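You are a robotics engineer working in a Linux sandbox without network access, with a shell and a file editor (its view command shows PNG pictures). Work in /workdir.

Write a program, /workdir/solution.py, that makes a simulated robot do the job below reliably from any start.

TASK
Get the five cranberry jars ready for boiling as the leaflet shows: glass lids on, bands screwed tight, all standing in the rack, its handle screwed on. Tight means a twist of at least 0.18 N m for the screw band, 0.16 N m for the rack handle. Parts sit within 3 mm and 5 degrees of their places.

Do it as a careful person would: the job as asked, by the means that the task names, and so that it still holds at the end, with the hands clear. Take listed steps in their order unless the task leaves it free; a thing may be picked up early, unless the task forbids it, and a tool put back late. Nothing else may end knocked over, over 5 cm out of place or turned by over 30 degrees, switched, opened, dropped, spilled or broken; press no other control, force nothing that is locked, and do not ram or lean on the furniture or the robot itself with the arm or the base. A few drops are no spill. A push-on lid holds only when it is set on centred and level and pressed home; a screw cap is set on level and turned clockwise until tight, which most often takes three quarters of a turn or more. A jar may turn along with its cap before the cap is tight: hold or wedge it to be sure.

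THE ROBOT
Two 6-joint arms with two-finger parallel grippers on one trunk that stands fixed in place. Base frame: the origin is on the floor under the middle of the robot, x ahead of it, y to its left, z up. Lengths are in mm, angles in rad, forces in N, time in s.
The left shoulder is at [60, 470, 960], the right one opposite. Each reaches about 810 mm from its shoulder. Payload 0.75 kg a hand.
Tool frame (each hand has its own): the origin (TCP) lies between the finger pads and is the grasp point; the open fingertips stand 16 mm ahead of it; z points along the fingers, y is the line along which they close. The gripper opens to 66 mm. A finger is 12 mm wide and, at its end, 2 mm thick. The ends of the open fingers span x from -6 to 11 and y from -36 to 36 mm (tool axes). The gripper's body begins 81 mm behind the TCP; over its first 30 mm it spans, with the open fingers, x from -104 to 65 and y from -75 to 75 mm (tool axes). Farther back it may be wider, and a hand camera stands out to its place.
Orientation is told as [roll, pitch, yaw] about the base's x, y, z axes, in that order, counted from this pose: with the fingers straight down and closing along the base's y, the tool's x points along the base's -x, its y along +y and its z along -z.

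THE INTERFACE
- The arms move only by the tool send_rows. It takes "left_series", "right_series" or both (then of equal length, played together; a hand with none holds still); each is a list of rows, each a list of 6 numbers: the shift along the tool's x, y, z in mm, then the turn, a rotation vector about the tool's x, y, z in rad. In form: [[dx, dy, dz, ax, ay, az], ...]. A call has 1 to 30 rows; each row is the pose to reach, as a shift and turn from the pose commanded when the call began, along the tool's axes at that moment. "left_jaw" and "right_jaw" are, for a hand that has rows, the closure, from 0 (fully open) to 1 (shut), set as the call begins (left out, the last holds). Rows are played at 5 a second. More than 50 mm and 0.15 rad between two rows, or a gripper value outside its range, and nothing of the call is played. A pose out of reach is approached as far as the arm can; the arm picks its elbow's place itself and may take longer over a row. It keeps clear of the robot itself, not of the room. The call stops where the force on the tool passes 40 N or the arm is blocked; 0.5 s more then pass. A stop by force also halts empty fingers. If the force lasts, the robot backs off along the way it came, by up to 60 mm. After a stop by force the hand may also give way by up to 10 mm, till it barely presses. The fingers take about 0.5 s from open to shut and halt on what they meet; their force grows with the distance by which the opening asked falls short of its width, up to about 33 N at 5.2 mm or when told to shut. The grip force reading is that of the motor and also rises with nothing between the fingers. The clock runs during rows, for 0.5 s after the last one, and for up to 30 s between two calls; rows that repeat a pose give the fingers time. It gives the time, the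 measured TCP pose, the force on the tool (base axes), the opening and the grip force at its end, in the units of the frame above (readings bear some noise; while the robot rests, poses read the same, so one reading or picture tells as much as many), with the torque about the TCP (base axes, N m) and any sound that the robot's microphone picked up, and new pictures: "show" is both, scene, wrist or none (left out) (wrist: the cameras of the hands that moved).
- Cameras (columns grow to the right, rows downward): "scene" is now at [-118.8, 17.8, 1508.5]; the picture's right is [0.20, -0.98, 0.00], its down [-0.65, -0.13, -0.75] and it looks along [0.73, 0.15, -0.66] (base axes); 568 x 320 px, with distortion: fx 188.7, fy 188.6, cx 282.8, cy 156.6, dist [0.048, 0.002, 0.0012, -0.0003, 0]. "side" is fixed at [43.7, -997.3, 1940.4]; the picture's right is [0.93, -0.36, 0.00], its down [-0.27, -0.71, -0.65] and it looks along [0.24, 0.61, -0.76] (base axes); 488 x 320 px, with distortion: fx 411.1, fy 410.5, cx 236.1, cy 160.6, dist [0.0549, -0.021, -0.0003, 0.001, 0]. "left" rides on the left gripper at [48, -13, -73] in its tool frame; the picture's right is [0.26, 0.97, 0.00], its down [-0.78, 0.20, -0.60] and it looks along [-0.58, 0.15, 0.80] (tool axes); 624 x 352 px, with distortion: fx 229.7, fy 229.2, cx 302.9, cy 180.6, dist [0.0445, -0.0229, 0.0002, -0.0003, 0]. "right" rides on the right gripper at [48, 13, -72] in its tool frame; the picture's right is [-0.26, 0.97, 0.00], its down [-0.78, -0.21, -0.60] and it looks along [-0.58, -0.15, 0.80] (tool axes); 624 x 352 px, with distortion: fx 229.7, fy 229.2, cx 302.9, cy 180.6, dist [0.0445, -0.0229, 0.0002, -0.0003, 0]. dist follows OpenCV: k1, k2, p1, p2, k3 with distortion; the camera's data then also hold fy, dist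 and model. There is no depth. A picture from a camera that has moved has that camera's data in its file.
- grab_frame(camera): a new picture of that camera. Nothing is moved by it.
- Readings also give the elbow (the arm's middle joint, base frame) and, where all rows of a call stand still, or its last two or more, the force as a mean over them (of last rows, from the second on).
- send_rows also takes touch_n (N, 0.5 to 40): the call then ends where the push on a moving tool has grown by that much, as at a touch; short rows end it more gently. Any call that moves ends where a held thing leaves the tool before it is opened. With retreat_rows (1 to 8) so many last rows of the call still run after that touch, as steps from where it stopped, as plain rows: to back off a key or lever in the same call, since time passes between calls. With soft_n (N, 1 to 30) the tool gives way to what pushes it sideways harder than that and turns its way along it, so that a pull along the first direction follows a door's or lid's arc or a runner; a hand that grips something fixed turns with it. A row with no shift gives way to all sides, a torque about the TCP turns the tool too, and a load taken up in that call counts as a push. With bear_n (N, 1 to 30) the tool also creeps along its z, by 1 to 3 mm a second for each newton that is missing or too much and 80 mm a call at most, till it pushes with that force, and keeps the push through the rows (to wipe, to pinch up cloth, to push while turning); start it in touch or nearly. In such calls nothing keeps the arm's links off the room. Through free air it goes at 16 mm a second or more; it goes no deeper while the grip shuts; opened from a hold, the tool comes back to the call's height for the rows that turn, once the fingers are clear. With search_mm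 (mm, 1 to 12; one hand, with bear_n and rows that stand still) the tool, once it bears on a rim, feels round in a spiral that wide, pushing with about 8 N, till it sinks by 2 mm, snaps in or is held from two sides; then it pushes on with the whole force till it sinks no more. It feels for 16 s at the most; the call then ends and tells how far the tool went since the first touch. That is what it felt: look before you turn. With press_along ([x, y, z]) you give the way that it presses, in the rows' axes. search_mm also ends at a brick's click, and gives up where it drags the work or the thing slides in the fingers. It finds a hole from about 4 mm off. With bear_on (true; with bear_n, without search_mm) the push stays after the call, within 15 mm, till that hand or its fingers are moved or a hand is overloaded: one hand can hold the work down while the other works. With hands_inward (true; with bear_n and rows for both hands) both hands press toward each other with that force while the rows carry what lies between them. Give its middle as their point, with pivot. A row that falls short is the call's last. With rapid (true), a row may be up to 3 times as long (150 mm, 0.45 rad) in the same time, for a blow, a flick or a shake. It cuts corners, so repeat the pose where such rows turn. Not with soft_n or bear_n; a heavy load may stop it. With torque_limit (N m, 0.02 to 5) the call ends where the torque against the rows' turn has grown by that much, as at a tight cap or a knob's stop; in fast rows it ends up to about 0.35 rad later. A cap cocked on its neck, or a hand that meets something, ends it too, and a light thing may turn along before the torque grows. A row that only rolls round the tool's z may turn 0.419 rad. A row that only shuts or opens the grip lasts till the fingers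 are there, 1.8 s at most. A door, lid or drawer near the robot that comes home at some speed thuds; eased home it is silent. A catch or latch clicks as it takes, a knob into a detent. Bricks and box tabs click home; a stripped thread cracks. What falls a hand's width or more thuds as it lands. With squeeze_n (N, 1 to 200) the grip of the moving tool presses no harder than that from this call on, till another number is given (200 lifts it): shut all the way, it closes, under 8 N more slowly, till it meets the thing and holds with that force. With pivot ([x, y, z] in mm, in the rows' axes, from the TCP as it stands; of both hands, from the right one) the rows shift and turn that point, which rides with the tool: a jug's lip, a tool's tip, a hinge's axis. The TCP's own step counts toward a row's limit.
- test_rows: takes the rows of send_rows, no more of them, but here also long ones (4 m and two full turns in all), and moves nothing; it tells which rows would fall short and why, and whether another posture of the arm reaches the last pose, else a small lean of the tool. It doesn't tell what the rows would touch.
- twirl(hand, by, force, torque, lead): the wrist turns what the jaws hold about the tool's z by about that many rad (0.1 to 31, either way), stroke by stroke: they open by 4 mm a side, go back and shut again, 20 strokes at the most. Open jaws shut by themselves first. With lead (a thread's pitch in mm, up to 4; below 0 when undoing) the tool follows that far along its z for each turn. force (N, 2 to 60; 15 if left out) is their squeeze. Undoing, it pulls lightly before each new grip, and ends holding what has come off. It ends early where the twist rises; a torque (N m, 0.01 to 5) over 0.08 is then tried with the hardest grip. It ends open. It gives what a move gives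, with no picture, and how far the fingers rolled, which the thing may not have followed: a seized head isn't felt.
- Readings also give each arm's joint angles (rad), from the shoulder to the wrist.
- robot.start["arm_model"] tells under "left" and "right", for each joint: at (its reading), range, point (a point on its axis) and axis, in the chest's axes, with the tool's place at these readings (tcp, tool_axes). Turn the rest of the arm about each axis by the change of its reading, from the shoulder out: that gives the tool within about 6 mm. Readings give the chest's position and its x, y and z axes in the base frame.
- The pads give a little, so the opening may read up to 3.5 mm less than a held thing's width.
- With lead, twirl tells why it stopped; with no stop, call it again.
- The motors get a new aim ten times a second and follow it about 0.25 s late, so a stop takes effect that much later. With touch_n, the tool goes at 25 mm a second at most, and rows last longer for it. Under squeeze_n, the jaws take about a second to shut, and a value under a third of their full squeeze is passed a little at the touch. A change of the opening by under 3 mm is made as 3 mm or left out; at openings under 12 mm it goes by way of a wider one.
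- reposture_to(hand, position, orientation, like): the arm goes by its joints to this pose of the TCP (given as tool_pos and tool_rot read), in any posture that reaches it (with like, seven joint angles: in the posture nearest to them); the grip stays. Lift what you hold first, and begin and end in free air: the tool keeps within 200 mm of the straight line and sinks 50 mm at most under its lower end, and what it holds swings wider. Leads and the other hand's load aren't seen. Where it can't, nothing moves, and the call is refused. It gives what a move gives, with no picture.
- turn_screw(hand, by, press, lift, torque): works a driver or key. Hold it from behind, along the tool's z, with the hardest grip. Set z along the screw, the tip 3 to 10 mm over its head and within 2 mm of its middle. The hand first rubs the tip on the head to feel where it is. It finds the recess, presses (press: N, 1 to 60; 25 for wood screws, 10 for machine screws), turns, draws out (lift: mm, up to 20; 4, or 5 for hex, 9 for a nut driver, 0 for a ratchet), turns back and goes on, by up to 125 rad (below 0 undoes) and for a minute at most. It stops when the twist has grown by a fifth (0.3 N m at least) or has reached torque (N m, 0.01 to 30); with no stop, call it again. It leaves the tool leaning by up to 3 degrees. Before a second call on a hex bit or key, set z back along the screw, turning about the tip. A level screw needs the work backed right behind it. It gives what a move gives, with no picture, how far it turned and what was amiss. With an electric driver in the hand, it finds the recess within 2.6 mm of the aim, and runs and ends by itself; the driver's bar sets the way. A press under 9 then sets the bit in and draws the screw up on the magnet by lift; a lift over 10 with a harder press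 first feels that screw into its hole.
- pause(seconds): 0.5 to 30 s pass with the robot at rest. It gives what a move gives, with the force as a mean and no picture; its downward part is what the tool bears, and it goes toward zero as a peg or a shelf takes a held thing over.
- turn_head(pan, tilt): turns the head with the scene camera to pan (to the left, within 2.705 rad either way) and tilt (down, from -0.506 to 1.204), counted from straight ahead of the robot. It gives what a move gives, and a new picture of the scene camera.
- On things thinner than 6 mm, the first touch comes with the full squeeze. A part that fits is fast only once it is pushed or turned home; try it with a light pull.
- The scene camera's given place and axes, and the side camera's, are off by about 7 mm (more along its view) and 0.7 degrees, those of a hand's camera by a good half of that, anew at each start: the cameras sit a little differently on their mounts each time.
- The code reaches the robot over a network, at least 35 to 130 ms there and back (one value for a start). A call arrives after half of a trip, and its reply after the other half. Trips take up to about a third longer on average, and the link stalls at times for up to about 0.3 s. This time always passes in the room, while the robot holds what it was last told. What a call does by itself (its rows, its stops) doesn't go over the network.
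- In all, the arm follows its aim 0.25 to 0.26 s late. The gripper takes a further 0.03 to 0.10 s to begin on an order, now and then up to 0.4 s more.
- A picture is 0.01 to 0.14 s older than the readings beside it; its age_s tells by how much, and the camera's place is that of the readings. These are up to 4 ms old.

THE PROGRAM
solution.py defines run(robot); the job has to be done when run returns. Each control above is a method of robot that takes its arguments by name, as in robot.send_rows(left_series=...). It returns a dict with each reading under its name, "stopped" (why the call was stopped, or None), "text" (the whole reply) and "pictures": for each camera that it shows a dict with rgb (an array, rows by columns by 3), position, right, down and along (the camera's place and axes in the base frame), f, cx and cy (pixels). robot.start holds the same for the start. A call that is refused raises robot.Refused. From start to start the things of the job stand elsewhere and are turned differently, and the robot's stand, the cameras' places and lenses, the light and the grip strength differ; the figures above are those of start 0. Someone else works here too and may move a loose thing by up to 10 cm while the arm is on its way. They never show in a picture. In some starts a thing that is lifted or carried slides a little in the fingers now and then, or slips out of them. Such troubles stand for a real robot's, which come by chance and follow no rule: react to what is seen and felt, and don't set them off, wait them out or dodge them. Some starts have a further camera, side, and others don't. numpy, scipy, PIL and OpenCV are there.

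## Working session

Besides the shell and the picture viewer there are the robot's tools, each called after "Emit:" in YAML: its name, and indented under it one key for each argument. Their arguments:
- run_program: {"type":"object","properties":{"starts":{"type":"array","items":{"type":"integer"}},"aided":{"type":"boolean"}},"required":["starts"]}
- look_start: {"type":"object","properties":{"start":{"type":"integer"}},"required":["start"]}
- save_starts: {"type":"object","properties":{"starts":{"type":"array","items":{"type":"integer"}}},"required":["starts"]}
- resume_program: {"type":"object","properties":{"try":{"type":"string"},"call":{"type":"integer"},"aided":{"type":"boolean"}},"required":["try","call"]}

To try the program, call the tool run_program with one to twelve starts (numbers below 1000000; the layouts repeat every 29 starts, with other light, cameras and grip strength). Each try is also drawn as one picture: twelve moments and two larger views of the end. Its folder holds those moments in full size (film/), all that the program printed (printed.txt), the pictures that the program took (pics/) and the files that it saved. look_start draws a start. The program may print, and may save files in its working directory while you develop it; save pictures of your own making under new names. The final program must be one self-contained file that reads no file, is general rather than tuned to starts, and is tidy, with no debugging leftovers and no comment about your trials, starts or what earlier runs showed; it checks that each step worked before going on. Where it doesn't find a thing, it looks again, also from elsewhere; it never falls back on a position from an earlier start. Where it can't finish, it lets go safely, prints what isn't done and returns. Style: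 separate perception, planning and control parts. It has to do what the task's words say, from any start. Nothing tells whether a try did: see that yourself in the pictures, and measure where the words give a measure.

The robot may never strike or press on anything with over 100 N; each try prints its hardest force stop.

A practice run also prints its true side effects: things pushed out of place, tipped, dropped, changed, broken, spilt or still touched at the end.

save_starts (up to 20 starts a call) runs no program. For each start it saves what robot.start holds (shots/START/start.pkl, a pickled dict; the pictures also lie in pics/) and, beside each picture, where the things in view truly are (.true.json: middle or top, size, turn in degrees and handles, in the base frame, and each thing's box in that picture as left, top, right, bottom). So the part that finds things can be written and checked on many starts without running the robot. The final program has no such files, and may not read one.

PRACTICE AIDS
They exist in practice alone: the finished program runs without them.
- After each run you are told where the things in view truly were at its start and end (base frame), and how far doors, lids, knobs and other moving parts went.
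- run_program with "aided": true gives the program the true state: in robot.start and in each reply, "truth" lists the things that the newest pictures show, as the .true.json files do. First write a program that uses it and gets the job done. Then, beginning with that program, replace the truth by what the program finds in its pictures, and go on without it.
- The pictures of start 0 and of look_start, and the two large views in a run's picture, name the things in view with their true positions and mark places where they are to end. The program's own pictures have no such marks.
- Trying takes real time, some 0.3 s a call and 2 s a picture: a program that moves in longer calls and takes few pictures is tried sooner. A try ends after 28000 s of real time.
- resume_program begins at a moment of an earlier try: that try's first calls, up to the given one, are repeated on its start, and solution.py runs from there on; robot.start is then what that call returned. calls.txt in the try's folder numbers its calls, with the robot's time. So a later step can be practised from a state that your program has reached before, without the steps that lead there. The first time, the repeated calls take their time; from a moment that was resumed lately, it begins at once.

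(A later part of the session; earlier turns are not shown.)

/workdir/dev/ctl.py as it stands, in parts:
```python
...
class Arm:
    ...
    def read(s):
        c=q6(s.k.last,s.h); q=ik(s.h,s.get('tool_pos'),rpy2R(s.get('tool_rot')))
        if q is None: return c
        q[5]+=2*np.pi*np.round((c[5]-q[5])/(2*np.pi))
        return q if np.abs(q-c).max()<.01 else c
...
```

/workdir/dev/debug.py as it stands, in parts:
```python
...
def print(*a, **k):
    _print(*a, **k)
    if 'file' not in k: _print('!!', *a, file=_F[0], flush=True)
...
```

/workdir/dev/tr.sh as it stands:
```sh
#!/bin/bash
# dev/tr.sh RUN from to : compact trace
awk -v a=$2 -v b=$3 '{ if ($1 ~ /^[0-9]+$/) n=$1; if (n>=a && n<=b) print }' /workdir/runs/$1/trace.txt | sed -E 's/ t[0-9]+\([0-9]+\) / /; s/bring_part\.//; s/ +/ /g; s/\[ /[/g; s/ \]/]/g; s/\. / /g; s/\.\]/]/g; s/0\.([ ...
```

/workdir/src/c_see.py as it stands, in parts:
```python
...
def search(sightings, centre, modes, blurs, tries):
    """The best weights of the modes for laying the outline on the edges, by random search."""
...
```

```bash
cd /workdir && dev/tr.sh 020_start12 80 256 | grep -v "lower off" | cut -c1-150
```

```text
80 l let_go [327.5 79.5 837.9] z(-.008 .000) F [-0 -1 -3] Tz .05 w 65.5 PIC 
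 part 1 jar [327.6 81.4 748.7] ax(.006 .003) m.68 rel [-0.7 -0.8 1.3] 
STEP 80 bring_part 2
81 l take_arm.park [288.6 441.4 1000.2] z(-.011 .008) F [-0 -1 -3] Tz 0.0 w 65.5 
82 r fetch.look [525 -47.8 810.9] z(.241 .212) F [-6 -6 1] Tz .02 w 65.9 PIC 
 measure None 
83 r fetch.look [527.3 -45.3 924.6] z(.251 .228) F [-1 -1 -3] Tz .01 w 65.9 PIC 
!! Once more, as the lid is not where it was
84 r fetch.look [534.1 -60.4 801.9] z(.208 .182) F [1 2 2] Tz .04 w 65.9 PIC 
 measure lid [541.7 -54.5 751] ax(.000 .000) m.77 
85 r fetch.pick_up.take.move [540.6 -54.8 764.5] z(.206 .177) F [-8 -6 0] Tz .03 w 65.9 
86 r fetch.pick_up.take.lower [543.5 -53.8 759.3] z(.213 .180) F [-6 -5 0] Tz .03 w 65.9 
87 r fetch.pick_up.take.grip [543.6 -54 759.2] z(.213 .179) F [-5 -4 -0] Tz .03 w 47.7 
88 r set_aside [317.6 -209.3 786.7] z(.262 -.102) F [1 0 2] Tz .02 w 47.7 
89 r set_aside.move [316.3 -209.8 760.2] z(.254 -.106) F [0 -0 1] Tz 0.0 w 47.7 
90 r set_aside.lower [316.9 -211.3 753.5] z(.257 -.112) F [-3 -2 11] Tz -.01 w 47.7 
91 r set_aside.let_go.grip [315.8 -212.5 749.6] z(.252 -.119) F [0 -0 2] Tz -.03 w 65.7 
92 r set_aside.let_go [306 -206 798.6] z(.259 -.114) F [1 0 -4] Tz .01 w 65.7 PIC 
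93 r fetch.look [314.3 -210.1 800.5] z(.002 -.003) F [-4 -2 0] Tz -.02 w 65.7 PIC 
 measure lid [315.1 -212.1 745] ax(.000 .000) m.98 
94 r fetch.pick_up.take.move [314.2 -210.4 758] z(.001 .000) F [0 -0 1] Tz .06 w 65.7 
95 r fetch.pick_up.take.lower [315 -214 751.3] z(.004 -.013) F [-0 -0 2] Tz -.02 w 65.7 
96 r fetch.pick_up.take.grip [315.3 -214.2 751.1] z(.005 -.011) F [1 -1 2] Tz -.05 w 46.6 
97 r insert.aim_at_well.look [314.9 -215 827.9] z(.000 -.016) F [-0 -0 -3] Tz -.07 w 0.0 PIC STOP stopped in row 5 (right hand): the held thing left t
!! Once more, as the lid slipped out of the fingers
98 r free_hands.grip [315.4 -214.8 828.4] z(.002 -.015) F [-1 -0 1] Tz .01 w 65.7 
99 r free_hands.look [306.3 -223.9 922.3] z(.006 .002) F [-1 1 -3] Tz .05 w 65.7 PIC 
100 r fetch.look [311.9 -216.7 808.3] z(.006 .011) F [0 1 2] Tz .02 w 65.7 PIC 
 measure lid [309.9 -216.8 745] ax(.000 .000) m.98 
101 r fetch.pick_up.take.move [309.8 -217.2 759.2] z(.003 -.002) F [0 -1 2] Tz .01 w 65.7 
102 r fetch.pick_up.take.lower [309.4 -217 752.5] z(.000 .000) F [-0 -0 2] Tz -.03 w 65.7 
103 r fetch.pick_up.take.grip [310.3 -216.1 752.3] z(.005 .003) F [0 -0 2] Tz 0.0 w 47.0 
104 r insert.aim_at_well.look [312 -53.2 866] z(.003 .004) F [-3 -5 -0] Tz 0.0 w 47.0 PIC 
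 held lid [4.7 0 22.5] ax(-.006 -.000) m.00 -> lid [3.8 -0.2 22.7] ax(-.016 -.000) m.71 est [312.2 -53.2 864.9]
 part 3 jar [257.6 -31.2 750.9] ax(-.001 .007) m.58 rel [0.2 2.7 2.7] 
105 r insert [257.3 -28.4 834.1] z(.007 .017) F [0 1 1] Tz .04 w 47.0 
106 r insert.lower [256.8 -31.5 819.6] z(.003 -.005) F [-2 -4 4] Tz .06 w 47.0 
107 r let_go.grip [256.7 -32.2 816.7] z(-.000 -.009) F [-1 -1 1] Tz .01 w 65.9 
108 r let_go [257.2 -31.8 868.2] z(.005 -.004) F [1 0 -3] Tz -.01 w 65.9 PIC 
 part 3 lid [256.8 -32 811.5] ax(-.009 -.015) m.71 rel [-0.5 1.5 1.3] 
STEP 108 bring_part 2
109 r fetch.look [550.1 -142.7 802.3] z(.037 .027) F [-6 -6 1] Tz 0.0 w 65.9 PIC 
 measure lid [552.7 -139.7 751] ax(.000 .000) m.98 
110 r fetch.pick_up.take.move [555.2 -139.2 766.4] z(.054 .039) F [-0 1 2] Tz .06 w 65.9 
111 r fetch.pick_up.take.lower [551.8 -140.2 756.7] z(.039 .032) F [-7 -5 2] Tz .08 w 65.9 
112 r fetch.pick_up.take.grip [552 -139.5 755.9] z(.038 .031) F [-2 -1 2] Tz -.01 w 47.7 
113 r insert.aim_at_well.look [388.7 -79 865] z(.025 .042) F [4 7 -2] Tz -.01 w 47.7 PIC 
 held lid [3.5 0 20.1] ax(-.048 .000) m.00 -> lid [2.4 0.1 20] ax(-.023 .003) m.73 est [389.5 -77.7 866.7]
 part 4 jar [338 -51.5 750] ax(-.001 .007) m.53 rel [-1.2 1.9 1.6] 
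114 r insert [337.5 -54.7 828.3] z(.015 .020) F [1 1 1] Tz .06 w 47.7 
115 r insert.lower [337.2 -52.1 818.4] z(.012 .027) F [-2 -3 6] Tz -.06 w 47.7 
116 r insert.lower [336.8 -52.5 818.5] z(.011 .024) F [-2 -5 6] Tz -.03 w 47.7 
117 r insert.lower [337.3 -51.9 818.5] z(.014 .026) F [-2 -4 6] Tz -.07 w 47.7 
118 r let_go.grip [338.3 -50.6 816.7] z(.019 .031) F [0 -0 2] Tz .02 w 65.7 
119 r let_go [336.5 -52.9 866.4] z(.014 .028) F [1 1 -2] Tz -.06 w 65.7 PIC 
 part 4 lid [338.7 -50.1 811.3] ax(.011 -.011) m.70 rel [-0.3 2.9 0.9] 
STEP 119 bring_part 2
120 r fetch.look [604.2 -63 798.6] z(.473 .435) F [0 1 2] Tz .01 w 65.7 PIC 
 measure lid [627.8 -42.8 751] ax(.000 .000) m.80 
121 r fetch.pick_up.take.move [627.8 -44.6 765.8] z(.552 .333) F [-6 -5 2] Tz .02 w 65.7 
122 r fetch.pick_up.take.lower [628.3 -42.4 760] z(.554 .342) F [-3 -2 2] Tz -.07 w 65.7 
123 r fetch.pick_up.take.grip [628.5 -41 760.8] z(.555 .348) F [-2 -0 2] Tz -.05 w 47.2 
124 r set_aside [609 -50.5 815] z(.566 .312) F [-1 0 0] Tz .03 w 0.0 STOP stopped in row 6 (right hand): the held thing left the tool; the commanded p
!! Once more, as the lid slipped out of the fingers
125 r free_hands.grip [608.4 -51.1 814.2] z(.564 .308) F [-3 -2 -0] Tz .03 w 65.7 
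126 r free_hands.look [593.8 -59 932.9] z(.405 .317) F [-4 -3 -1] Tz -.05 w 65.7 PIC 
127 r fetch.look [645.3 -162 806.2] z(.379 .387) F [1 -0 2] Tz -.03 w 65.7 PIC 
 measure lid [657.4 -142.7 751] ax(.000 .000) m.86 
128 r fetch.pick_up.take.move [656.2 -142.2 768.3] z(.440 .243) F [-8 -5 2] Tz .03 w 65.7 
129 r fetch.pick_up.take.lower [659.7 -141.2 763.6] z(.448 .245) F [-3 -2 1] Tz 0.0 w 65.7 
130 r fetch.pick_up.take.lower [656.4 -143.3 758.8] z(.433 .236) F [-3 -3 2] Tz .03 w 65.7 
131 r fetch.pick_up.take.grip [655.7 -142.3 758.3] z(.432 .236) F [-6 -3 3] Tz .01 w 47.0 
132 r set_aside [313.7 -207.7 787.5] z(.470 -.137) F [-0 1 1] Tz -.01 w 47.0 
133 r set_aside.move [314.1 -208.5 759.7] z(.468 -.150) F [-1 -3 1] Tz -.01 w 47.0 
134 r set_aside.lower [315 -208.6 753.8] z(.473 -.152) F [-3 -3 10] Tz -.11 w 47.0 
135 r set_aside.let_go.grip [314.8 -207.8 750.8] z(.471 -.146) F [-1 -2 2] Tz -.02 w 65.9 
136 r set_aside.let_go [292.9 -201.9 794.4] z(.473 -.147) F [2 3 -3] Tz .03 w 65.9 PIC 
137 r fetch.look [314.8 -208.3 801.3] z(-.000 -.008) F [-3 -2 0] Tz -.01 w 65.9 PIC 
 measure lid [316 -210.9 745] ax(.000 .000) m.98 
138 r fetch.pick_up.take.move [316 -210.3 758] z(.005 -.006) F [0 1 2] Tz .04 w 65.9 
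139 r fetch.pick_up.take.lower [316.5 -211.9 751.2] z(.006 -.008) F [-0 -1 2] Tz 0.0 w 65.9 
140 r fetch.pick_up.take.grip [316.6 -212.3 751] z(.005 -.009) F [-1 -0 1] Tz .03 w 47.5 
141 r insert.aim_at_well.look [310.7 33.2 864.8] z(-.002 .007) F [-5 -8 -1] Tz -.06 w 46.4 PIC 
 held lid [3.2 0 21.2] ax(-.009 .000) m.00 -> lid [2.9 -0.2 21.3] ax(-.008 .002) m.78 est [311.2 34.1 865.1]
 part 2 jar [251 51.8 747.2] ax(-.001 .007) m.49 rel [0.3 1.9 -0.4] 
142 r insert [252 49.4 827.4] z(.001 .008) F [0 0 1] Tz .04 w 46.4 
143 r insert.lower [251.2 52.7 819.4] z(-.003 .019) F [-2 -6 10] Tz -.05 w 46.4 
144 r insert.hoist [251.4 53.3 829.2] z(.001 .027) F [2 6 -3] Tz .05 w 46.4 
145 r insert.lower [251.2 52.8 820.3] z(-.003 .009) F [-3 -11 10] Tz .02 w 46.4 
146 r insert.hoist [251 51.3 825.7] z(-.005 .007) F [2 3 -2] Tz -.01 w 46.4 
147 r insert.lower [250.7 51.8 819.5] z(-.002 .007) F [-4 -10 9] Tz -.05 w 46.4 
148 r insert.hoist [251 52 826.5] z(-.001 .011) F [1 0 -2] Tz .04 w 46.4 
149 r insert.aim_at_well.look [304.5 35.6 866.6] z(.001 .013) F [-3 -7 -1] Tz -.03 w 46.4 PIC 
 held lid [2.9 -0.2 21.3] ax(-.008 .002) m.78 -> lid [3 -0.2 21.2] ax(-.013 .001) m.72 est [305 36.4 867]
 part 2 jar [251.3 52.6 746.7] ax(-.001 .007) m.43 rel [0.6 2.7 -0.9] 
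150 r insert [251.7 52.5 829.7] z(.006 .017) F [-0 1 1] Tz .01 w 46.4 
151 r insert.lower [250.7 52 819.6] z(.000 .009) F [-4 -11 12] Tz .04 w 46.4 
152 r insert.hoist [250.7 52.7 829.2] z(.001 .018) F [3 9 -2] Tz -.02 w 46.4 
153 r insert.lower [251.8 52.7 819.5] z(.006 .009) F [-4 -10 10] Tz 0.1 w 46.4 
154 r insert.hoist [251.4 50.9 823.7] z(.004 .003) F [1 2 -3] Tz -.01 w 46.4 
155 r insert.lower [252.1 56 820.7] z(.006 .019) F [-1 -5 10] Tz .04 w 46.6 
156 r insert.hoist [252.5 55.6 825.3] z(.004 .013) F [0 1 -3] Tz .01 w 46.4 
157 r insert.aim_at_well.look [308.1 36.8 870.1] z(.012 .027) F [1 3 -3] Tz -.04 w 46.4 PIC 
 held lid [3 -0.2 21.2] ax(-.013 .001) m.72 -> lid [3.1 -0.2 21.3] ax(-.024 .001) m.73 est [308.6 37.5 870.4]
 part 2 jar [251.5 53.2 746.8] ax(-.001 .007) m.48 rel [0.8 3.3 -0.8] 
158 r insert [251.3 52.2 824.9] z(.004 .020) F [-0 -1 1] Tz .03 w 46.4 
159 r insert.lower [251.3 54.3 819.8] z(.002 .034) F [-2 -8 9] Tz -.02 w 46.4 
160 r insert.hoist [251.2 54.4 829.2] z(.003 .040) F [1 -0 -2] Tz .04 w 46.4 
161 r insert.lower [251.4 54.8 820.2] z(-.002 .039) F [-3 -8 8] Tz .01 w 46.4 
162 r insert.hoist [251.4 55.8 829] z(.000 .050) F [1 3 -2] Tz -.06 w 46.4 
163 r insert.lower [251 53.6 819.6] z(-.003 .034) F [-1 -4 9] Tz -.07 w 46.4 
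164 r insert.hoist [251.3 54.5 828.5] z(-.001 .043) F [2 5 -3] Tz .02 w 46.4 
165 r insert.aim_at_well.look [304.5 33.3 864.1] z(.005 .022) F [-4 -8 -1] Tz -.04 w 46.4 PIC 
 held lid [3.1 -0.2 21.3] ax(-.024 .001) m.73 -> lid [3.1 -0.2 21.3] ax(-.026 .002) m.76 est [304.9 34.1 864.4]
 part 2 jar [251.4 53.8 747.2] ax(-.001 .007) m.46 rel [0.7 3.9 -0.3] 
166 r insert [251.4 51.8 824.9] z(.006 .018) F [-1 -3 0] Tz .01 w 46.4 
167 r insert.lower [250.6 52.2 819.3] z(.004 .017) F [-2 -4 10] Tz .08 w 46.4 
168 r insert.hoist [251.6 52.4 829.5] z(.007 .022) F [2 4 -3] Tz .03 w 46.4 
169 r insert.lower [255.9 56.7 823.9] z(.026 .032) F [-2 -8 12] Tz -.07 w 46.4 
170 r insert.hoist [255.6 56.3 826.6] z(.026 .031) F [1 3 -3] Tz .03 w 46.4 
171 r insert.lower [254.3 59.5 824.3] z(.019 .045) F [-2 -7 10] Tz .03 w 46.4 
172 r insert.hoist [254.1 59.9 828.9] z(.019 .050) F [2 7 -2] Tz -.03 w 46.4 
173 r insert.aim_at_well.look [306.9 36.7 869.7] z(.012 .035) F [-0 2 -3] Tz -.04 w 46.4 PIC 
 held lid [3.1 -0.2 21.3] ax(-.026 .002) m.76 -> lid [3.1 -0.2 21.2] ax(-.027 .002) m.72 est [307.3 37.4 870.1]
 part 2 jar [251.4 54.2 747] ax(-.001 .007) m.50 rel [0.7 4.3 -0.6] 
174 r insert [251.6 53.9 826.8] z(.007 .027) F [0 0 2] Tz .03 w 46.4 
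175 r insert.lower [251.5 56.1 820.4] z(.007 .037) F [-2 -9 12] Tz -.01 w 46.4 
176 r insert.hoist [251.3 55.1 826.4] z(.006 .034) F [1 4 -3] Tz -.05 w 46.4 
177 r insert.lower [247.9 60.3 824] z(-.004 .059) F [-3 -4 11] Tz .07 w 46.4 
178 r insert.hoist [248.6 61.3 830.4] z(.001 .069) F [1 3 -2] Tz .02 w 46.4 
179 r insert.lower [250.1 55 820] z(.001 .035) F [-2 -7 7] Tz -.02 w 46.4 
180 r insert.hoist [250.8 54.9 827.8] z(.003 .042) F [2 4 -2] Tz -.05 w 46.4 
181 r insert.aim_at_well.look [306.5 32.8 867.6] z(.009 .026) F [-4 -8 -0] Tz -.07 w 46.4 PIC 
 held lid [3.1 -0.2 21.2] ax(-.027 .002) m.72 -> lid [3.3 -0 21.4] ax(.000 .005) m.60 est [306.7 33.3 867.8]
 part 2 jar [250.8 54.3 747.5] ax(-.001 .007) m.46 rel [0.1 4.4 -0] 
182 r insert [248 54.4 827.5] z(-.006 .001) F [0 0 1] Tz .01 w 46.4 
183 r insert.lower [249.3 52.7 819.4] z(-.003 -.012) F [-0 -4 8] Tz .01 w 46.4 
184 r insert.hoist [249.4 51.9 826.8] z(-.000 -.011) F [2 6 -2] Tz .06 w 46.4 
185 r insert.lower [249.8 52.2 819.6] z(.002 -.013) F [-3 -6 8] Tz .05 w 46.4 
186 r insert.hoist [249.7 52.9 830] z(.003 -.002) F [2 8 -2] Tz .02 w 46.4 
187 r insert.lower [254.9 53.7 823.9] z(.028 -.004) F [-3 -8 10] Tz -.04 w 46.4 
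188 r insert.hoist [254.9 52.9 827.3] z(.026 -.009) F [2 4 -3] Tz .03 w 46.4 
!! Once more, as the lid does not sink in
189 r free_hands.set_aside [314.8 -206.9 782.3] z(.003 .010) F [0 1 1] Tz .01 w 46.4 
190 r free_hands.set_aside.move [313.8 -208.6 758.2] z(-.003 .001) F [-0 1 1] Tz -.07 w 46.4 
191 r free_hands.set_aside.lower [315.6 -210 751.3] z(.002 -.003) F [-2 -2 11] Tz -.01 w 46.4 
192 r free_hands.set_aside.let_go.grip [316.1 -210.6 747.8] z(.003 -.005) F [-0 -1 1] Tz .02 w 65.5 
193 r free_hands.set_aside.let_go [316.7 -210 799.8] z(.004 -.001) F [-1 0 -3] Tz -.06 w 65.5 PIC 
194 r fetch.look [316.3 -209.7 800.8] z(.002 .000) F [1 -0 -4] Tz .06 w 65.5 PIC 
 measure lid [316 -209.7 745] ax(.000 .000) m.98 
195 r fetch.pick_up.take.move [316.1 -209.3 757.6] z(-.002 -.000) F [1 0 2] Tz 0.0 w 65.5 
196 r fetch.pick_up.take.lower [315.9 -209.4 753.1] z(-.002 -.000) F [1 2 2] Tz .03 w 65.5 
197 r fetch.pick_up.take.grip [316.2 -209.8 752.7] z(.001 -.000) F [0 0 6] Tz .03 w 46.6 
198 r insert.aim_at_well.look [315.6 -210.9 844.3] z(.001 .001) F [0 0 -3] Tz -.02 w 0.0 PIC STOP stopped in row 6 (right hand): the held thing left t
!! Once more, as the lid slipped out of the fingers
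199 r free_hands.grip [315.4 -211.1 844.4] z(-.001 -.001) F [-1 -1 1] Tz 0.0 w 65.7 
200 r free_hands.look [305.4 -221.4 923.6] z(.006 .006) F [1 -0 -2] Tz -.05 w 65.7 PIC 
201 r fetch.look [328.8 -229.3 807.3] z(.006 .005) F [0 1 2] Tz -.06 w 65.7 PIC 
 measure lid [328.7 -234.6 745] ax(.000 .000) m.98 
202 r fetch.pick_up.take.move [329.8 -233.9 759.4] z(.008 .003) F [1 1 2] Tz 0.0 w 65.7 
203 r fetch.pick_up.take.lower [329.9 -236.9 752.6] z(.000 -.004) F [-0 -1 1] Tz -.06 w 65.7 
204 r fetch.pick_up.take.lower [328.5 -235 752.6] z(-.005 .008) F [0 1 1] Tz -.03 w 65.7 
205 r fetch.pick_up.take.grip [328.8 -235.9 752.3] z(-.007 .008) F [-0 -0 -1] Tz .04 w 46.8 
206 r insert.aim_at_well.look [312.1 33.2 866.7] z(-.004 -.004) F [-4 -8 -1] Tz -.08 w 46.8 PIC 
 held lid [3 0 22.6] ax(.000 .000) m.00 -> lid [1.1 -0.4 24.5] ax(-.019 .003) m.73 est [313.4 35.6 863.8]
 part 2 jar [250.5 54.3 747.3] ax(-.001 .007) m.47 rel [-0.2 4.4 -0.3] 
207 r insert [250.9 51 830.4] z(.002 .020) F [0 -1 1] Tz .02 w 46.8 
208 r insert.lower [248.9 52.4 819.8] z(-.010 .022) F [-2 -7 6] Tz .04 w 46.8 
209 r let_go.grip [248 51.9 815.8] z(-.012 .017) F [-1 -1 1] Tz .01 w 65.9 
210 r let_go [248.7 52.4 869.6] z(-.009 .024) F [1 -0 -2] Tz .05 w 65.9 PIC 
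 part 2 lid [251.8 53.8 809.9] ax(.012 .027) m.76 rel [1.1 3.5 0.3] 
STEP 210 bring_part 2
211 r fetch.look [636.7 -221.7 806.6] z(.287 .124) F [-0 -0 2] Tz 0.0 w 65.9 PIC 
 measure lid [651.2 -213.8 751] ax(.000 .000) m.83 
212 r fetch.pick_up.take.move [650.4 -215.3 762.9] z(.286 .123) F [-8 -3 2] Tz .04 w 65.9 
213 r fetch.pick_up.take.lower [652.9 -212.9 760.4] z(.294 .131) F [-6 -3 2] Tz .04 w 65.9 
214 r fetch.pick_up.take.grip [654.6 -212.2 759.8] z(.301 .133) F [3 -0 2] Tz 0.0 w 46.4 
215 r set_aside [322.3 -209.2 785.5] z(.307 -.124) F [2 1 1] Tz -.03 w 46.4 
216 r set_aside.move [318.9 -211.3 761.4] z(.304 -.131) F [1 -0 1] Tz 0.0 w 46.4 
217 r set_aside.lower [318.5 -211.2 754.4] z(.305 -.129) F [-2 -2 11] Tz -.08 w 46.4 
218 r set_aside.let_go.grip [317.5 -211.7 750] z(.299 -.133) F [-0 0 1] Tz -.12 w 65.9 
219 r set_aside.let_go [305.2 -206.1 799.2] z(.304 -.124) F [0 0 -3] Tz -.01 w 65.9 PIC 
220 r fetch.look [311.2 -210.6 800.3] z(.043 .045) F [-3 -2 1] Tz -.03 w 65.9 PIC 
 measure lid [316 -211.6 745] ax(.000 .000) m.96 
221 r fetch.pick_up.take.move [313.8 -211.2 757.4] z(.036 .041) F [-0 -0 2] Tz .02 w 65.9 
222 r fetch.pick_up.take.lower [316.3 -211.7 751.5] z(.045 .040) F [-1 -0 2] Tz -.04 w 65.9 
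223 r fetch.pick_up.take.grip [316.4 -212.5 751.4] z(.047 .037) F [-2 -0 3] Tz -.02 w 47.5 
224 r insert.aim_at_well.look [435 -13.1 867] z(.037 .052) F [-7 -8 -0] Tz -.04 w 47.5 PIC 
 held lid [3.8 0 21.6] ax(-.062 -.000) m.00 -> lid [4.1 -0 21.4] ax(-.043 .001) m.75 est [434.9 -13.1 867.2]
 part 0 jar [382.6 19.3 749.8] ax(-.001 .007) m.65 rel [-0.4 1 1.8] 
225 r insert [382.4 18 830.8] z(.023 .033) F [1 -1 1] Tz .02 w 47.5 
226 r insert.lower [383 20.4 818.8] z(.019 .034) F [-5 -9 5] Tz 0.1 w 47.5 
227 r let_go.grip [383.7 21.8 818.4] z(.023 .037) F [-1 -1 6] Tz .05 w 65.9 
228 r let_go [383 19.6 868.3] z(.026 .038) F [3 5 -2] Tz -.05 w 65.9 PIC 
 part 0 lid [381.7 19.2 811.8] ax(-.010 -.027) m.67 rel [-1.2 0.5 1.8] 
STEP 228 bring_part 2
229 r next_part.<genexpr>.views_around.take_arm.park [285.7 -437.4 999] z(-.013 -.008) F [4 0 0] Tz -.02 w 65.9 
230 l next_part.<genexpr>.views_around.look [539.6 521.4 956] z(-.008 .003) F [-7 -1 -0] Tz .05 w 65.5 PIC 
231 l next_part.<genexpr>.views_around.look [406.5 212.9 960.2] z(-.001 .002) F [-4 3 -0] Tz -.05 w 65.5 PIC 
232 l next_part.<genexpr>.views_around.look [419.3 44.1 938] z(-.002 -.000) F [-3 3 -1] Tz .05 w 65.5 PIC 
233 l take_arm.park [284.1 439.6 998.4] z(-.009 .004) F [2 0 1] Tz 0.0 w 65.5 
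234 r fetch.look [615.4 -71.6 801.3] z(.298 .651) F [-7 -4 2] Tz -.07 w 65.9 PIC 
 measure lid [625.2 -34.7 751] ax(.000 .000) m.40 
235 r fetch.look [591.7 -39.7 797.1] z(.710 .116) F [-5 -6 2] Tz .05 w 65.9 PIC 
 measure lid [628.1 -36.7 751] ax(.000 .000) m.67 
236 r fetch.pick_up.take.move [626.6 -33 764.9] z(.708 .111) F [-7 -7 4] Tz .01 w 65.9 
237 r fetch.pick_up.take.lower [629.2 -37.7 763] z(.719 .092) F [1 1 2] Tz -.01 w 65.9 
238 r fetch.pick_up.take.lower [627.8 -36.5 761.3] z(.713 .098) F [-3 -2 2] Tz 0.0 w 65.9 
239 r fetch.pick_up.take.grip [628.7 -36.6 761] z(.717 .101) F [3 2 1] Tz -.07 w 46.6 
240 r set_aside [314.5 -209.5 784.4] z(.549 -.465) F [-1 -2 1] Tz -.03 w 46.6 
241 r set_aside.move [315.6 -208.9 763.4] z(.553 -.464) F [-2 -3 2] Tz -.03 w 46.6 
242 r set_aside.lower [316.1 -209.1 755.2] z(.556 -.467) F [-4 -5 7] Tz -.07 w 46.6 
243 r set_aside.let_go.grip [316.1 -208.8 752.5] z(.556 -.464) F [-1 -2 2] Tz -.02 w 65.7 
244 r set_aside.let_go [291.1 -184.7 789.7] z(.556 -.463) F [1 0 -3] Tz .02 w 65.7 PIC 
245 r fetch.look [300 -203 818] z(.299 -.209) F [2 4 -3] Tz -.02 w 65.7 
246 r fetch.look [317.8 -216.1 800.6] z(-.062 .140) F [0 1 3] Tz -.01 w 65.7 PIC 
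 measure lid [315.6 -211.3 745] ax(.000 .000) m.63 
247 r fetch.look [311.2 -211.6 801.6] z(.106 -.021) F [1 0 1] Tz .04 w 65.7 
248 r fetch.look [309.9 -208.6 800.8] z(.148 -.060) F [-0 -2 1] Tz .03 w 65.7 PIC 
 measure lid [315.6 -210.8 745] ax(.000 .000) m.82 
249 r fetch.pick_up.take.move [312.7 -209.7 759.5] z(.146 -.063) F [0 1 2] Tz -.01 w 65.7 
250 r fetch.pick_up.take.lower [314.8 -212.4 751.9] z(.155 -.072) F [0 -0 1] Tz -.07 w 65.7 
251 r fetch.pick_up.take.grip [315.2 -212.9 751.9] z(.155 -.072) F [-1 -2 2] Tz -.07 w 47.5 
252 r insert.aim_at_well.look [379.3 53.9 863.2] z(.074 .143) F [-6 -8 -0] Tz -.03 w 47.5 PIC 
 held lid [5.4 0 21.9] ax(-.169 -.000) m.00 -> lid [3.1 -0.4 23.7] ax(-.197 .002) m.70 est [380.7 55.8 861.3]
 part 1 jar [328.6 84.3 750.2] ax(-.001 .007) m.66 rel [0.3 2.1 2.7] 
253 r insert [328.2 83.2 833.6] z(.083 .177) F [1 0 1] Tz .06 w 47.5 
254 r insert.lower [327.3 82.5 819.8] z(.079 .171) F [-2 -7 3] Tz .02 w 47.5 
255 r let_go.grip [326.4 80.6 814.5] z(.073 .159) F [-4 -8 0] Tz .05 w 65.9 
256 r let_go [322.6 74.8 869.1] z(.075 .175) F [4 10 -1] Tz -.06 w 65.9 PIC 
 part 1 lid [329.3 86.1 809.8] ax(-.029 .031) m.75 rel [1 3.5 0.3] 
STEP 256 bring_part 3
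```

```bash
cd /workdir && cat > dev/ins.py <<'E'
"""dev/ins.py shape RUN... : insertion statistics"""
import sys,re,numpy as np
want=sys.argv[1]
def vec(s): return np.array([float(x) for x in s.split()])
for run in sys.argv[2:]:
    print(run); line=''; shape=None; grip=None
    L=open(f'/workdir/runs/{run}/trace.txt').read().split('\n')
    for k,l in enumerate(L):
        m=re.match(r'(\d+) (\w) \S+ (\S+) n\d+ tip \[(.*?)\] z\((.*?)\).* F \[(.*?)\]',l)
        if m:
            i,h,t,p,z,F=m.groups(); p=vec(p); F=vec(F)
            if t.endswith('take.grip'): grip=p[2]
            if t.endswith('insert.lower') and shape==want:
                off=vec(re.search(r'\[(.*?)\]',L[k+1]).group(1)) if 'lower off' in L[k+1] else np.zeros(3)
                line+=' %.1f(%.0f)'%(p[2]%100,F[2])
            if t.endswith('insert.hoist') and shape==want: line+='^'
            if t.endswith('let_go.grip') and shape==want and line: line+=' open %.1f'%(p[2]%100)
        m=re.match(r'\s+held (\w+) \[(.*?)\].*-> \w+ \[(.*?)\] ax\((.*?)\) m(\S+)',l)
        if m:
            shape=m.group(1)
            if shape==want: line+=('' if not line else '\n        ')+' %s%s grip %.1f held %.1f->%.1f ax%.2f'%(i,h,grip%100,vec(m.group(2))[2],vec(m.group(3))[2],vec(m.group(4))[0]); first=True
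        m=re.match(r'\s+(part \d|rack \w+) (\w+) \[(.*?)\] ax.* m(\S+)',l)
        if m and shape==want and line:
            f=vec(m.group(3)); line+=' | %s (%.0f %.0f) %.1f m%s |'%(m.group(2),f[0],f[1],f[2]%100,m.group(4))
        if l.startswith(('STEP','!!')):
            if line: print(line)
            line=''; shape=None
E
python3 dev/ins.py lid 019_start1 019_start2 019_start12 020_start1 020_start12 020_start22
```

```text
019_start1
019_start2
 132r grip 57.3 held 21.5->23.2 ax-0.01 | jar (246 -35) 49.6 m0.54 | 19.0(6) open 16.6 | rack (302 8) 46.5 m0.51 | | lid (246 -36) 13.3 m0.98 |
 152r grip 51.1 held 21.3->22.9 ax-0.01 | jar (326 -58) 50.1 m0.44 | 19.7(5) open 16.6 | lid (327 -57) 11.3 m0.55 |
 161r grip 57.8 held 22.0->24.1 ax-0.03 | jar (241 48) 50.1 m0.50 | 19.7(2) open 15.6 | lid (240 48) 11.3 m0.59 |
 171r grip 58.7 held 22.9->24.6 ax-0.02 | jar (372 12) 50.0 m0.51 | 19.5(2) open 14.5 | lid (371 13) 10.8 m0.52 |
 181r grip 59.0 held 22.7->24.7 ax-0.18 | jar (321 78) 50.1 m0.62 | 23.4(6) open 15.4 | lid (322 78) 11.1 m0.73 |
019_start12
020_start1
 100r grip 56.0 held 20.1->19.6 ax-0.11 | jar (254 -31) 51.4 m0.55 | 19.1(9) 19.1(7) 19.2(8) open 19.2 | lid (255 -30) 12.3 m0.64 |
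 121r grip 53.0 held 23.2->23.1 ax-0.00 | jar (335 -53) 50.8 m0.58 | 19.5(4) open 19.6 | lid (336 -52) 12.1 m0.77 |
 130r grip 57.8 held 22.0->21.8 ax0.00 | jar (250 53) 51.4 m0.49 | 19.1(3) open 19.5 | lid (251 54) 12.1 m0.64 |
 148r grip 51.2 held 21.4->20.9 ax-0.03 | jar (381 18) 49.7 m0.52 | 18.8(6) 18.8(6) 18.7(5) open 18.9 | lid (383 19) 11.6 m0.72 |
 159r grip 59.4 held 23.1->23.1 ax-0.20 | jar (329 85) 50.8 m0.56 | 19.8(5) open 19.8 | lid (330 84) 12.4 m0.82 |
020_start12
 104r grip 52.3 held 22.5->22.7 ax-0.02 | jar (258 -31) 50.9 m0.58 | 19.6(4) open 16.7 | lid (257 -32) 11.5 m0.71 |
 113r grip 55.9 held 20.1->20.0 ax-0.02 | jar (338 -52) 50.0 m0.53 | 18.4(6) 18.5(6) 18.5(6) open 16.7 | lid (339 -50) 11.3 m0.70 |
 141r grip 51.0 held 21.2->21.3 ax-0.01 | jar (251 52) 47.2 m0.49 | 19.4(10)^ 20.3(10)^ 19.5(9)^
         149r grip 51.0 held 21.3->21.2 ax-0.01 | jar (251 53) 46.7 m0.43 | 19.6(12)^ 19.5(10)^ 20.7(10)^
         157r grip 51.0 held 21.2->21.3 ax-0.02 | jar (252 53) 46.8 m0.48 | 19.8(9)^ 20.2(8)^ 19.6(9)^
         165r grip 51.0 held 21.3->21.3 ax-0.03 | jar (251 54) 47.2 m0.46 | 19.3(10)^ 23.9(12)^ 24.3(10)^
         173r grip 51.0 held 21.3->21.2 ax-0.03 | jar (251 54) 47.0 m0.50 | 20.4(12)^ 24.0(11)^ 20.0(7)^
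         181r grip 51.0 held 21.2->21.4 ax0.00 | jar (251 54) 47.5 m0.46 | 19.4(8)^ 19.6(8)^ 23.9(10)^
 206r grip 52.3 held 22.6->24.5 ax-0.02 | jar (250 54) 47.3 m0.47 | 19.8(6) open 15.8 | lid (252 54) 9.9 m0.76 |
 224r grip 51.4 held 21.6->21.4 ax-0.04 | jar (383 19) 49.8 m0.65 | 18.8(5) open 18.4 | lid (382 19) 11.8 m0.67 |
 252r grip 51.9 held 21.9->23.7 ax-0.20 | jar (329 84) 50.2 m0.66 | 19.8(3) open 14.5 | lid (329 86) 9.8 m0.75 |
020_start22
 87r grip 58.0 held 22.2->25.4 ax-0.07 | jar (244 -29) 49.7 m0.57 | 21.2(6) open 21.3 | lid (244 -28) 8.6 m0.77 |
 97r grip 58.3 held 22.4->23.8 ax-0.14 | jar (320 -64) 48.9 m0.55 | 18.3(4) open 18.3 | lid (320 -64) 9.1 m0.81 |
 106r grip 57.3 held 21.5->23.0 ax-0.02 | jar (253 56) 49.1 m0.57 | 17.7(4) open 17.3 | lid (253 56) 7.8 m0.73 |
 122r grip 56.8 held 20.9->20.7 ax-0.06 | jar (377 -2) 49.2 m0.62 | 17.8(8) open 18.5 | lid (377 -1) 8.9 m0.69 |
 132r grip 58.2 held 22.3->23.5 ax-0.16 | jar (337 71) 48.9 m0.57 | 18.2(3) open 18.2 | lid (337 71) 8.2 m0.81 |
```

```bash
cd /workdir && python3 dev/ins.py band 019_start2 020_start1 020_start12 020_start22; python3 dev/ins.py jar 020_start1 020_start12 020_start22;  python3 dev/ins.py handle 020_start1 020_start12 020_start22
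```

```text
019_start2
 190r grip 54.5 held 18.7->17.1 ax0.00 | rack (302 9) 45.8 m0.50 |
         192r grip 54.5 held 17.1->17.2 ax0.00 | lid (246 -34) 11.6 m0.41 | 16.5(1) 15.4(8) 15.4(9) open 10.5 | band (245 -34) 12.4 m0.67 |
 204l grip 57.2 held 21.4->20.6 ax-0.01 | lid (242 46) 11.3 m0.81 | 19.8(2) 17.5(7) open 14.6 | band (241 46) 11.6 m0.67 |
 215r grip 56.0 held 20.2->18.9 ax-0.01 | rack (302 9) 46.3 m0.47 |
         217r grip 56.0 held 18.9->18.6 ax-0.02 | lid (328 -57) 12.1 m0.39 | 20.8(5) 18.7(11) 18.7(8) open 12.9 | band (326 -57) 12.2 m0.75 |
 228r grip 56.0 held 20.2->19.3 ax0.00 | lid (373 13) 12.4 m0.51 | 18.6(0) 17.2(5) open 16.0 | band (372 13) 12.1 m0.75 |
 239l grip 56.8 held 21.0->20.4 ax0.00 | lid (323 77) 12.2 m0.60 | 22.2(5) 22.0(10) 21.5(8)^ 22.5(6) 21.6(12) 21.6(11)^ 21.9(5) 21.7(10) 21.6(11)^
         253l grip 56.8 held 20.4->20.1 ax0.00 | lid (323 77) 12.2 m0.57 | 21.2(5) 21.2(11) 16.5(5) open 13.2 | band (322 75) 11.2 m0.67 |
020_start1
 168r grip 56.0 held 20.2->18.4 ax-0.01 | lid (255 -30) 13.0 m0.49 | 17.1(2) open 16.9 | band (254 -30) 12.9 m0.79 |
 177r grip 56.1 held 20.3->18.8 ax-0.01 | lid (336 -53) 13.0 m0.62 | 19.2(1) 16.9(5) open 16.9 | band (336 -52) 13.0 m0.74 |
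 188l grip 58.3 held 22.5->22.0 ax-0.02 | lid (252 52) 13.7 m0.63 | 22.4(2) 20.8(8) open 16.6 | rack (310 13) 47.9 m0.73 | | band (251 53) 13.9 m0.84 |
 200r grip 56.5 held 20.7->18.8 ax-0.05 | lid (383 18) 12.1 m0.69 | 17.1(3) open 13.3 | band (382 17) 12.8 m0.72 |
 210l grip 56.5 held 20.7->20.7 ax-0.01 | lid (332 83) 13.5 m0.68 | 21.2(1) 19.1(6) open 14.6 | band (331 83) 12.9 m0.77 |
020_start12
 261r grip 55.6 held 19.8->17.9 ax-0.01 | lid (257 -30) 10.3 m0.54 | 16.2(4) 16.4(10) 16.3(9) open 10.2 | band (257 -31) 12.7 m0.78 |
 272r grip 55.8 held 20.0->19.1 ax-0.00 | lid (340 -49) 10.6 m0.44 | 17.2(0) 17.1(8) 17.1(8) open 11.9 | band (338 -50) 12.6 m0.78 |
 283r grip 56.0 held 20.2->18.6 ax-0.01 | lid (250 55) 8.7 m0.93 | 17.5(6) 17.8(13) 17.9(8)^ 18.1(3) 18.0(7) 18.1(8)^ 18.2(3) 18.7(12) 18.9(9)^
         297r grip 56.0 held 18.6->18.6 ax-0.07 | rack (311 15) 46.3 m0.57 |
         299r grip 56.0 held 18.6->18.4 ax-0.10 | rack (311 15) 46.2 m0.62 | | lid (255 37) 10.9 m0.57 |
         301r grip 56.0 held 18.4->18.4 ax-0.10 17.5(1) 17.2(5) 17.2(4) open 13.0 | band (250 53) 13.6 m0.65 |
 313l grip 56.6 held 20.8->19.8 ax0.01 | lid (329 83) 11.0 m0.61 | 19.0(2) 15.9(3) open 13.5 | band (328 81) 10.3 m0.76 |
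 323l grip 56.8 held 21.0->19.4 ax0.00 | lid (382 18) 11.3 m0.55 | 15.7(4) open 14.9 | band (381 19) 10.4 m0.78 |
020_start22
 145r grip 56.4 held 20.6->19.4 ax-0.00 | lid (244 -28) 9.7 m0.53 | 16.6(3) 16.7(7) 16.7(8) open 16.6 | band (244 -28) 11.6 m0.79 |
 159l grip 55.2 held 19.4->18.5 ax0.01 | lid (253 56) 11.0 m0.75 | 17.2(1) 14.7(7) open 14.7 | band (252 55) 10.6 m0.69 |
 170r grip 56.0 held 20.2->19.5 ax-0.01 | lid (319 -64) 10.0 m0.50 | 16.4(5) 16.3(7) 16.3(12) open 16.4 | band (320 -64) 11.7 m0.83 |
 181r grip 55.6 held 19.8->18.5 ax0.00 | lid (377 -1) 10.3 m0.51 | 21.2(4)^ 15.8(4) 15.6(7) 15.4(8) open 15.6 | band (377 -0) 11.9 m0.77 |
 201l grip 50.1 held 20.3->19.3 ax-0.00 | lid (336 71) 11.4 m0.54 | 17.0(3) 15.6(7) open 15.7 | band (336 71) 11.0 m0.69 |
020_start1
 44l grip 89.4 held 53.6->52.9 ax-0.02 | rack (310 12) 45.8 m0.52 | 96.3(0) 90.4(7) 90.4(6) open 85.5 | jar (255 -32) 52.7 m0.71 |
 55l grip 88.6 held 52.7->51.8 ax-0.07 | rack (310 12) 46.3 m0.60 | 93.8(-1) 89.0(6) 89.0(6) open 85.7 | jar (336 -53) 52.2 m0.75 |
 66l grip 88.7 held 52.8->52.1 ax-0.01 | rack (311 12) 47.4 m0.64 | 96.5(-0) 88.9(8) open 87.0 | jar (251 50) 52.0 m0.62 |
 78l grip 85.0 held 49.2->48.3 ax0.00 | rack (311 13) 47.5 m0.50 | 97.1(1) 84.8(3) open 84.5 | jar (382 17) 51.6 m0.65 |
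 88l grip 88.2 held 52.4->53.5 ax-0.01 | rack (311 12) 47.5 m0.58 | 96.1(-1) 89.7(9) open 85.6 | jar (330 83) 51.6 m0.62 |
020_start12
 27l grip 86.9 held 51.1->49.6 ax0.01 | rack (311 12) 43.5 m0.52 | 91.5(-0) 82.5(4) open 79.1 | jar (257 -34) 48.1 m0.74 |
 38l grip 85.3 held 49.5->47.6 ax-0.05 | rack (311 12) 43.6 m0.56 | 86.5(-0) 80.7(5) open 75.2 | jar (338 -53) 48.4 m0.76 |
 48l grip 88.3 held 52.5->50.5 ax-0.00 | rack (311 12) 43.8 m0.64 | 93.0(0) 83.9(6) open 82.3 | jar (250 49) 48.5 m0.59 |
 58l grip 87.0 held 51.2->49.3 ax0.01 | rack (310 12) 46.8 m0.46 | 93.9(-0) 83.1(2) open 82.5 | jar (382 18) 48.7 m0.66 |
 75l grip 89.1 held 53.3->51.4 ax0.01 | rack (312 13) 43.9 m0.43 | 93.2(-0) 85.1(8) open 82.6 | jar (328 81) 48.7 m0.68 |
020_start22
 27l grip 87.5 held 51.7->50.5 ax-0.00 | rack (306 6) 44.1 m0.42 | 91.2(1) 83.8(6) open 81.8 | jar (244 -29) 48.7 m0.67 |
 37l grip 88.7 held 52.8->51.6 ax-0.06 | rack (305 6) 43.9 m0.51 | 93.6(-1) 85.4(5) open 85.3 | jar (320 -64) 48.8 m0.71 |
 56l grip 88.9 held 51.8->50.7 ax-0.24 | rack (306 8) 45.0 m0.61 | 95.9(0) 86.3(5) open 84.1 | jar (252 56) 49.0 m0.72 |
 66l grip 86.8 held 51.0->49.6 ax-0.04 | rack (306 6) 44.0 m0.51 | 90.8(-0) 83.6(8) open 83.8 | jar (377 -1) 49.5 m0.66 |
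 76l grip 87.4 held 51.6->50.2 ax0.00 | rack (306 7) 44.5 m0.52 | 92.4(1) 84.6(5) open 84.6 | jar (337 71) 48.7 m0.71 |
020_start1
 438r grip 58.7 held 119.4->120.6 ax-0.00 | rack (310 15) 47.1 m0.67 | 64.5(2) open 64.4
020_start12
 532r grip 58.5 held 120.0->126.0 ax-0.02 | rack (310 15) 48.1 m0.60 | 70.0(5) open 69.5
020_start22
 509r grip 52.3 held 119.9->116.9 ax0.13 | rack (304 7) 44.7 m0.65 | 61.7(0) open 53.3
```

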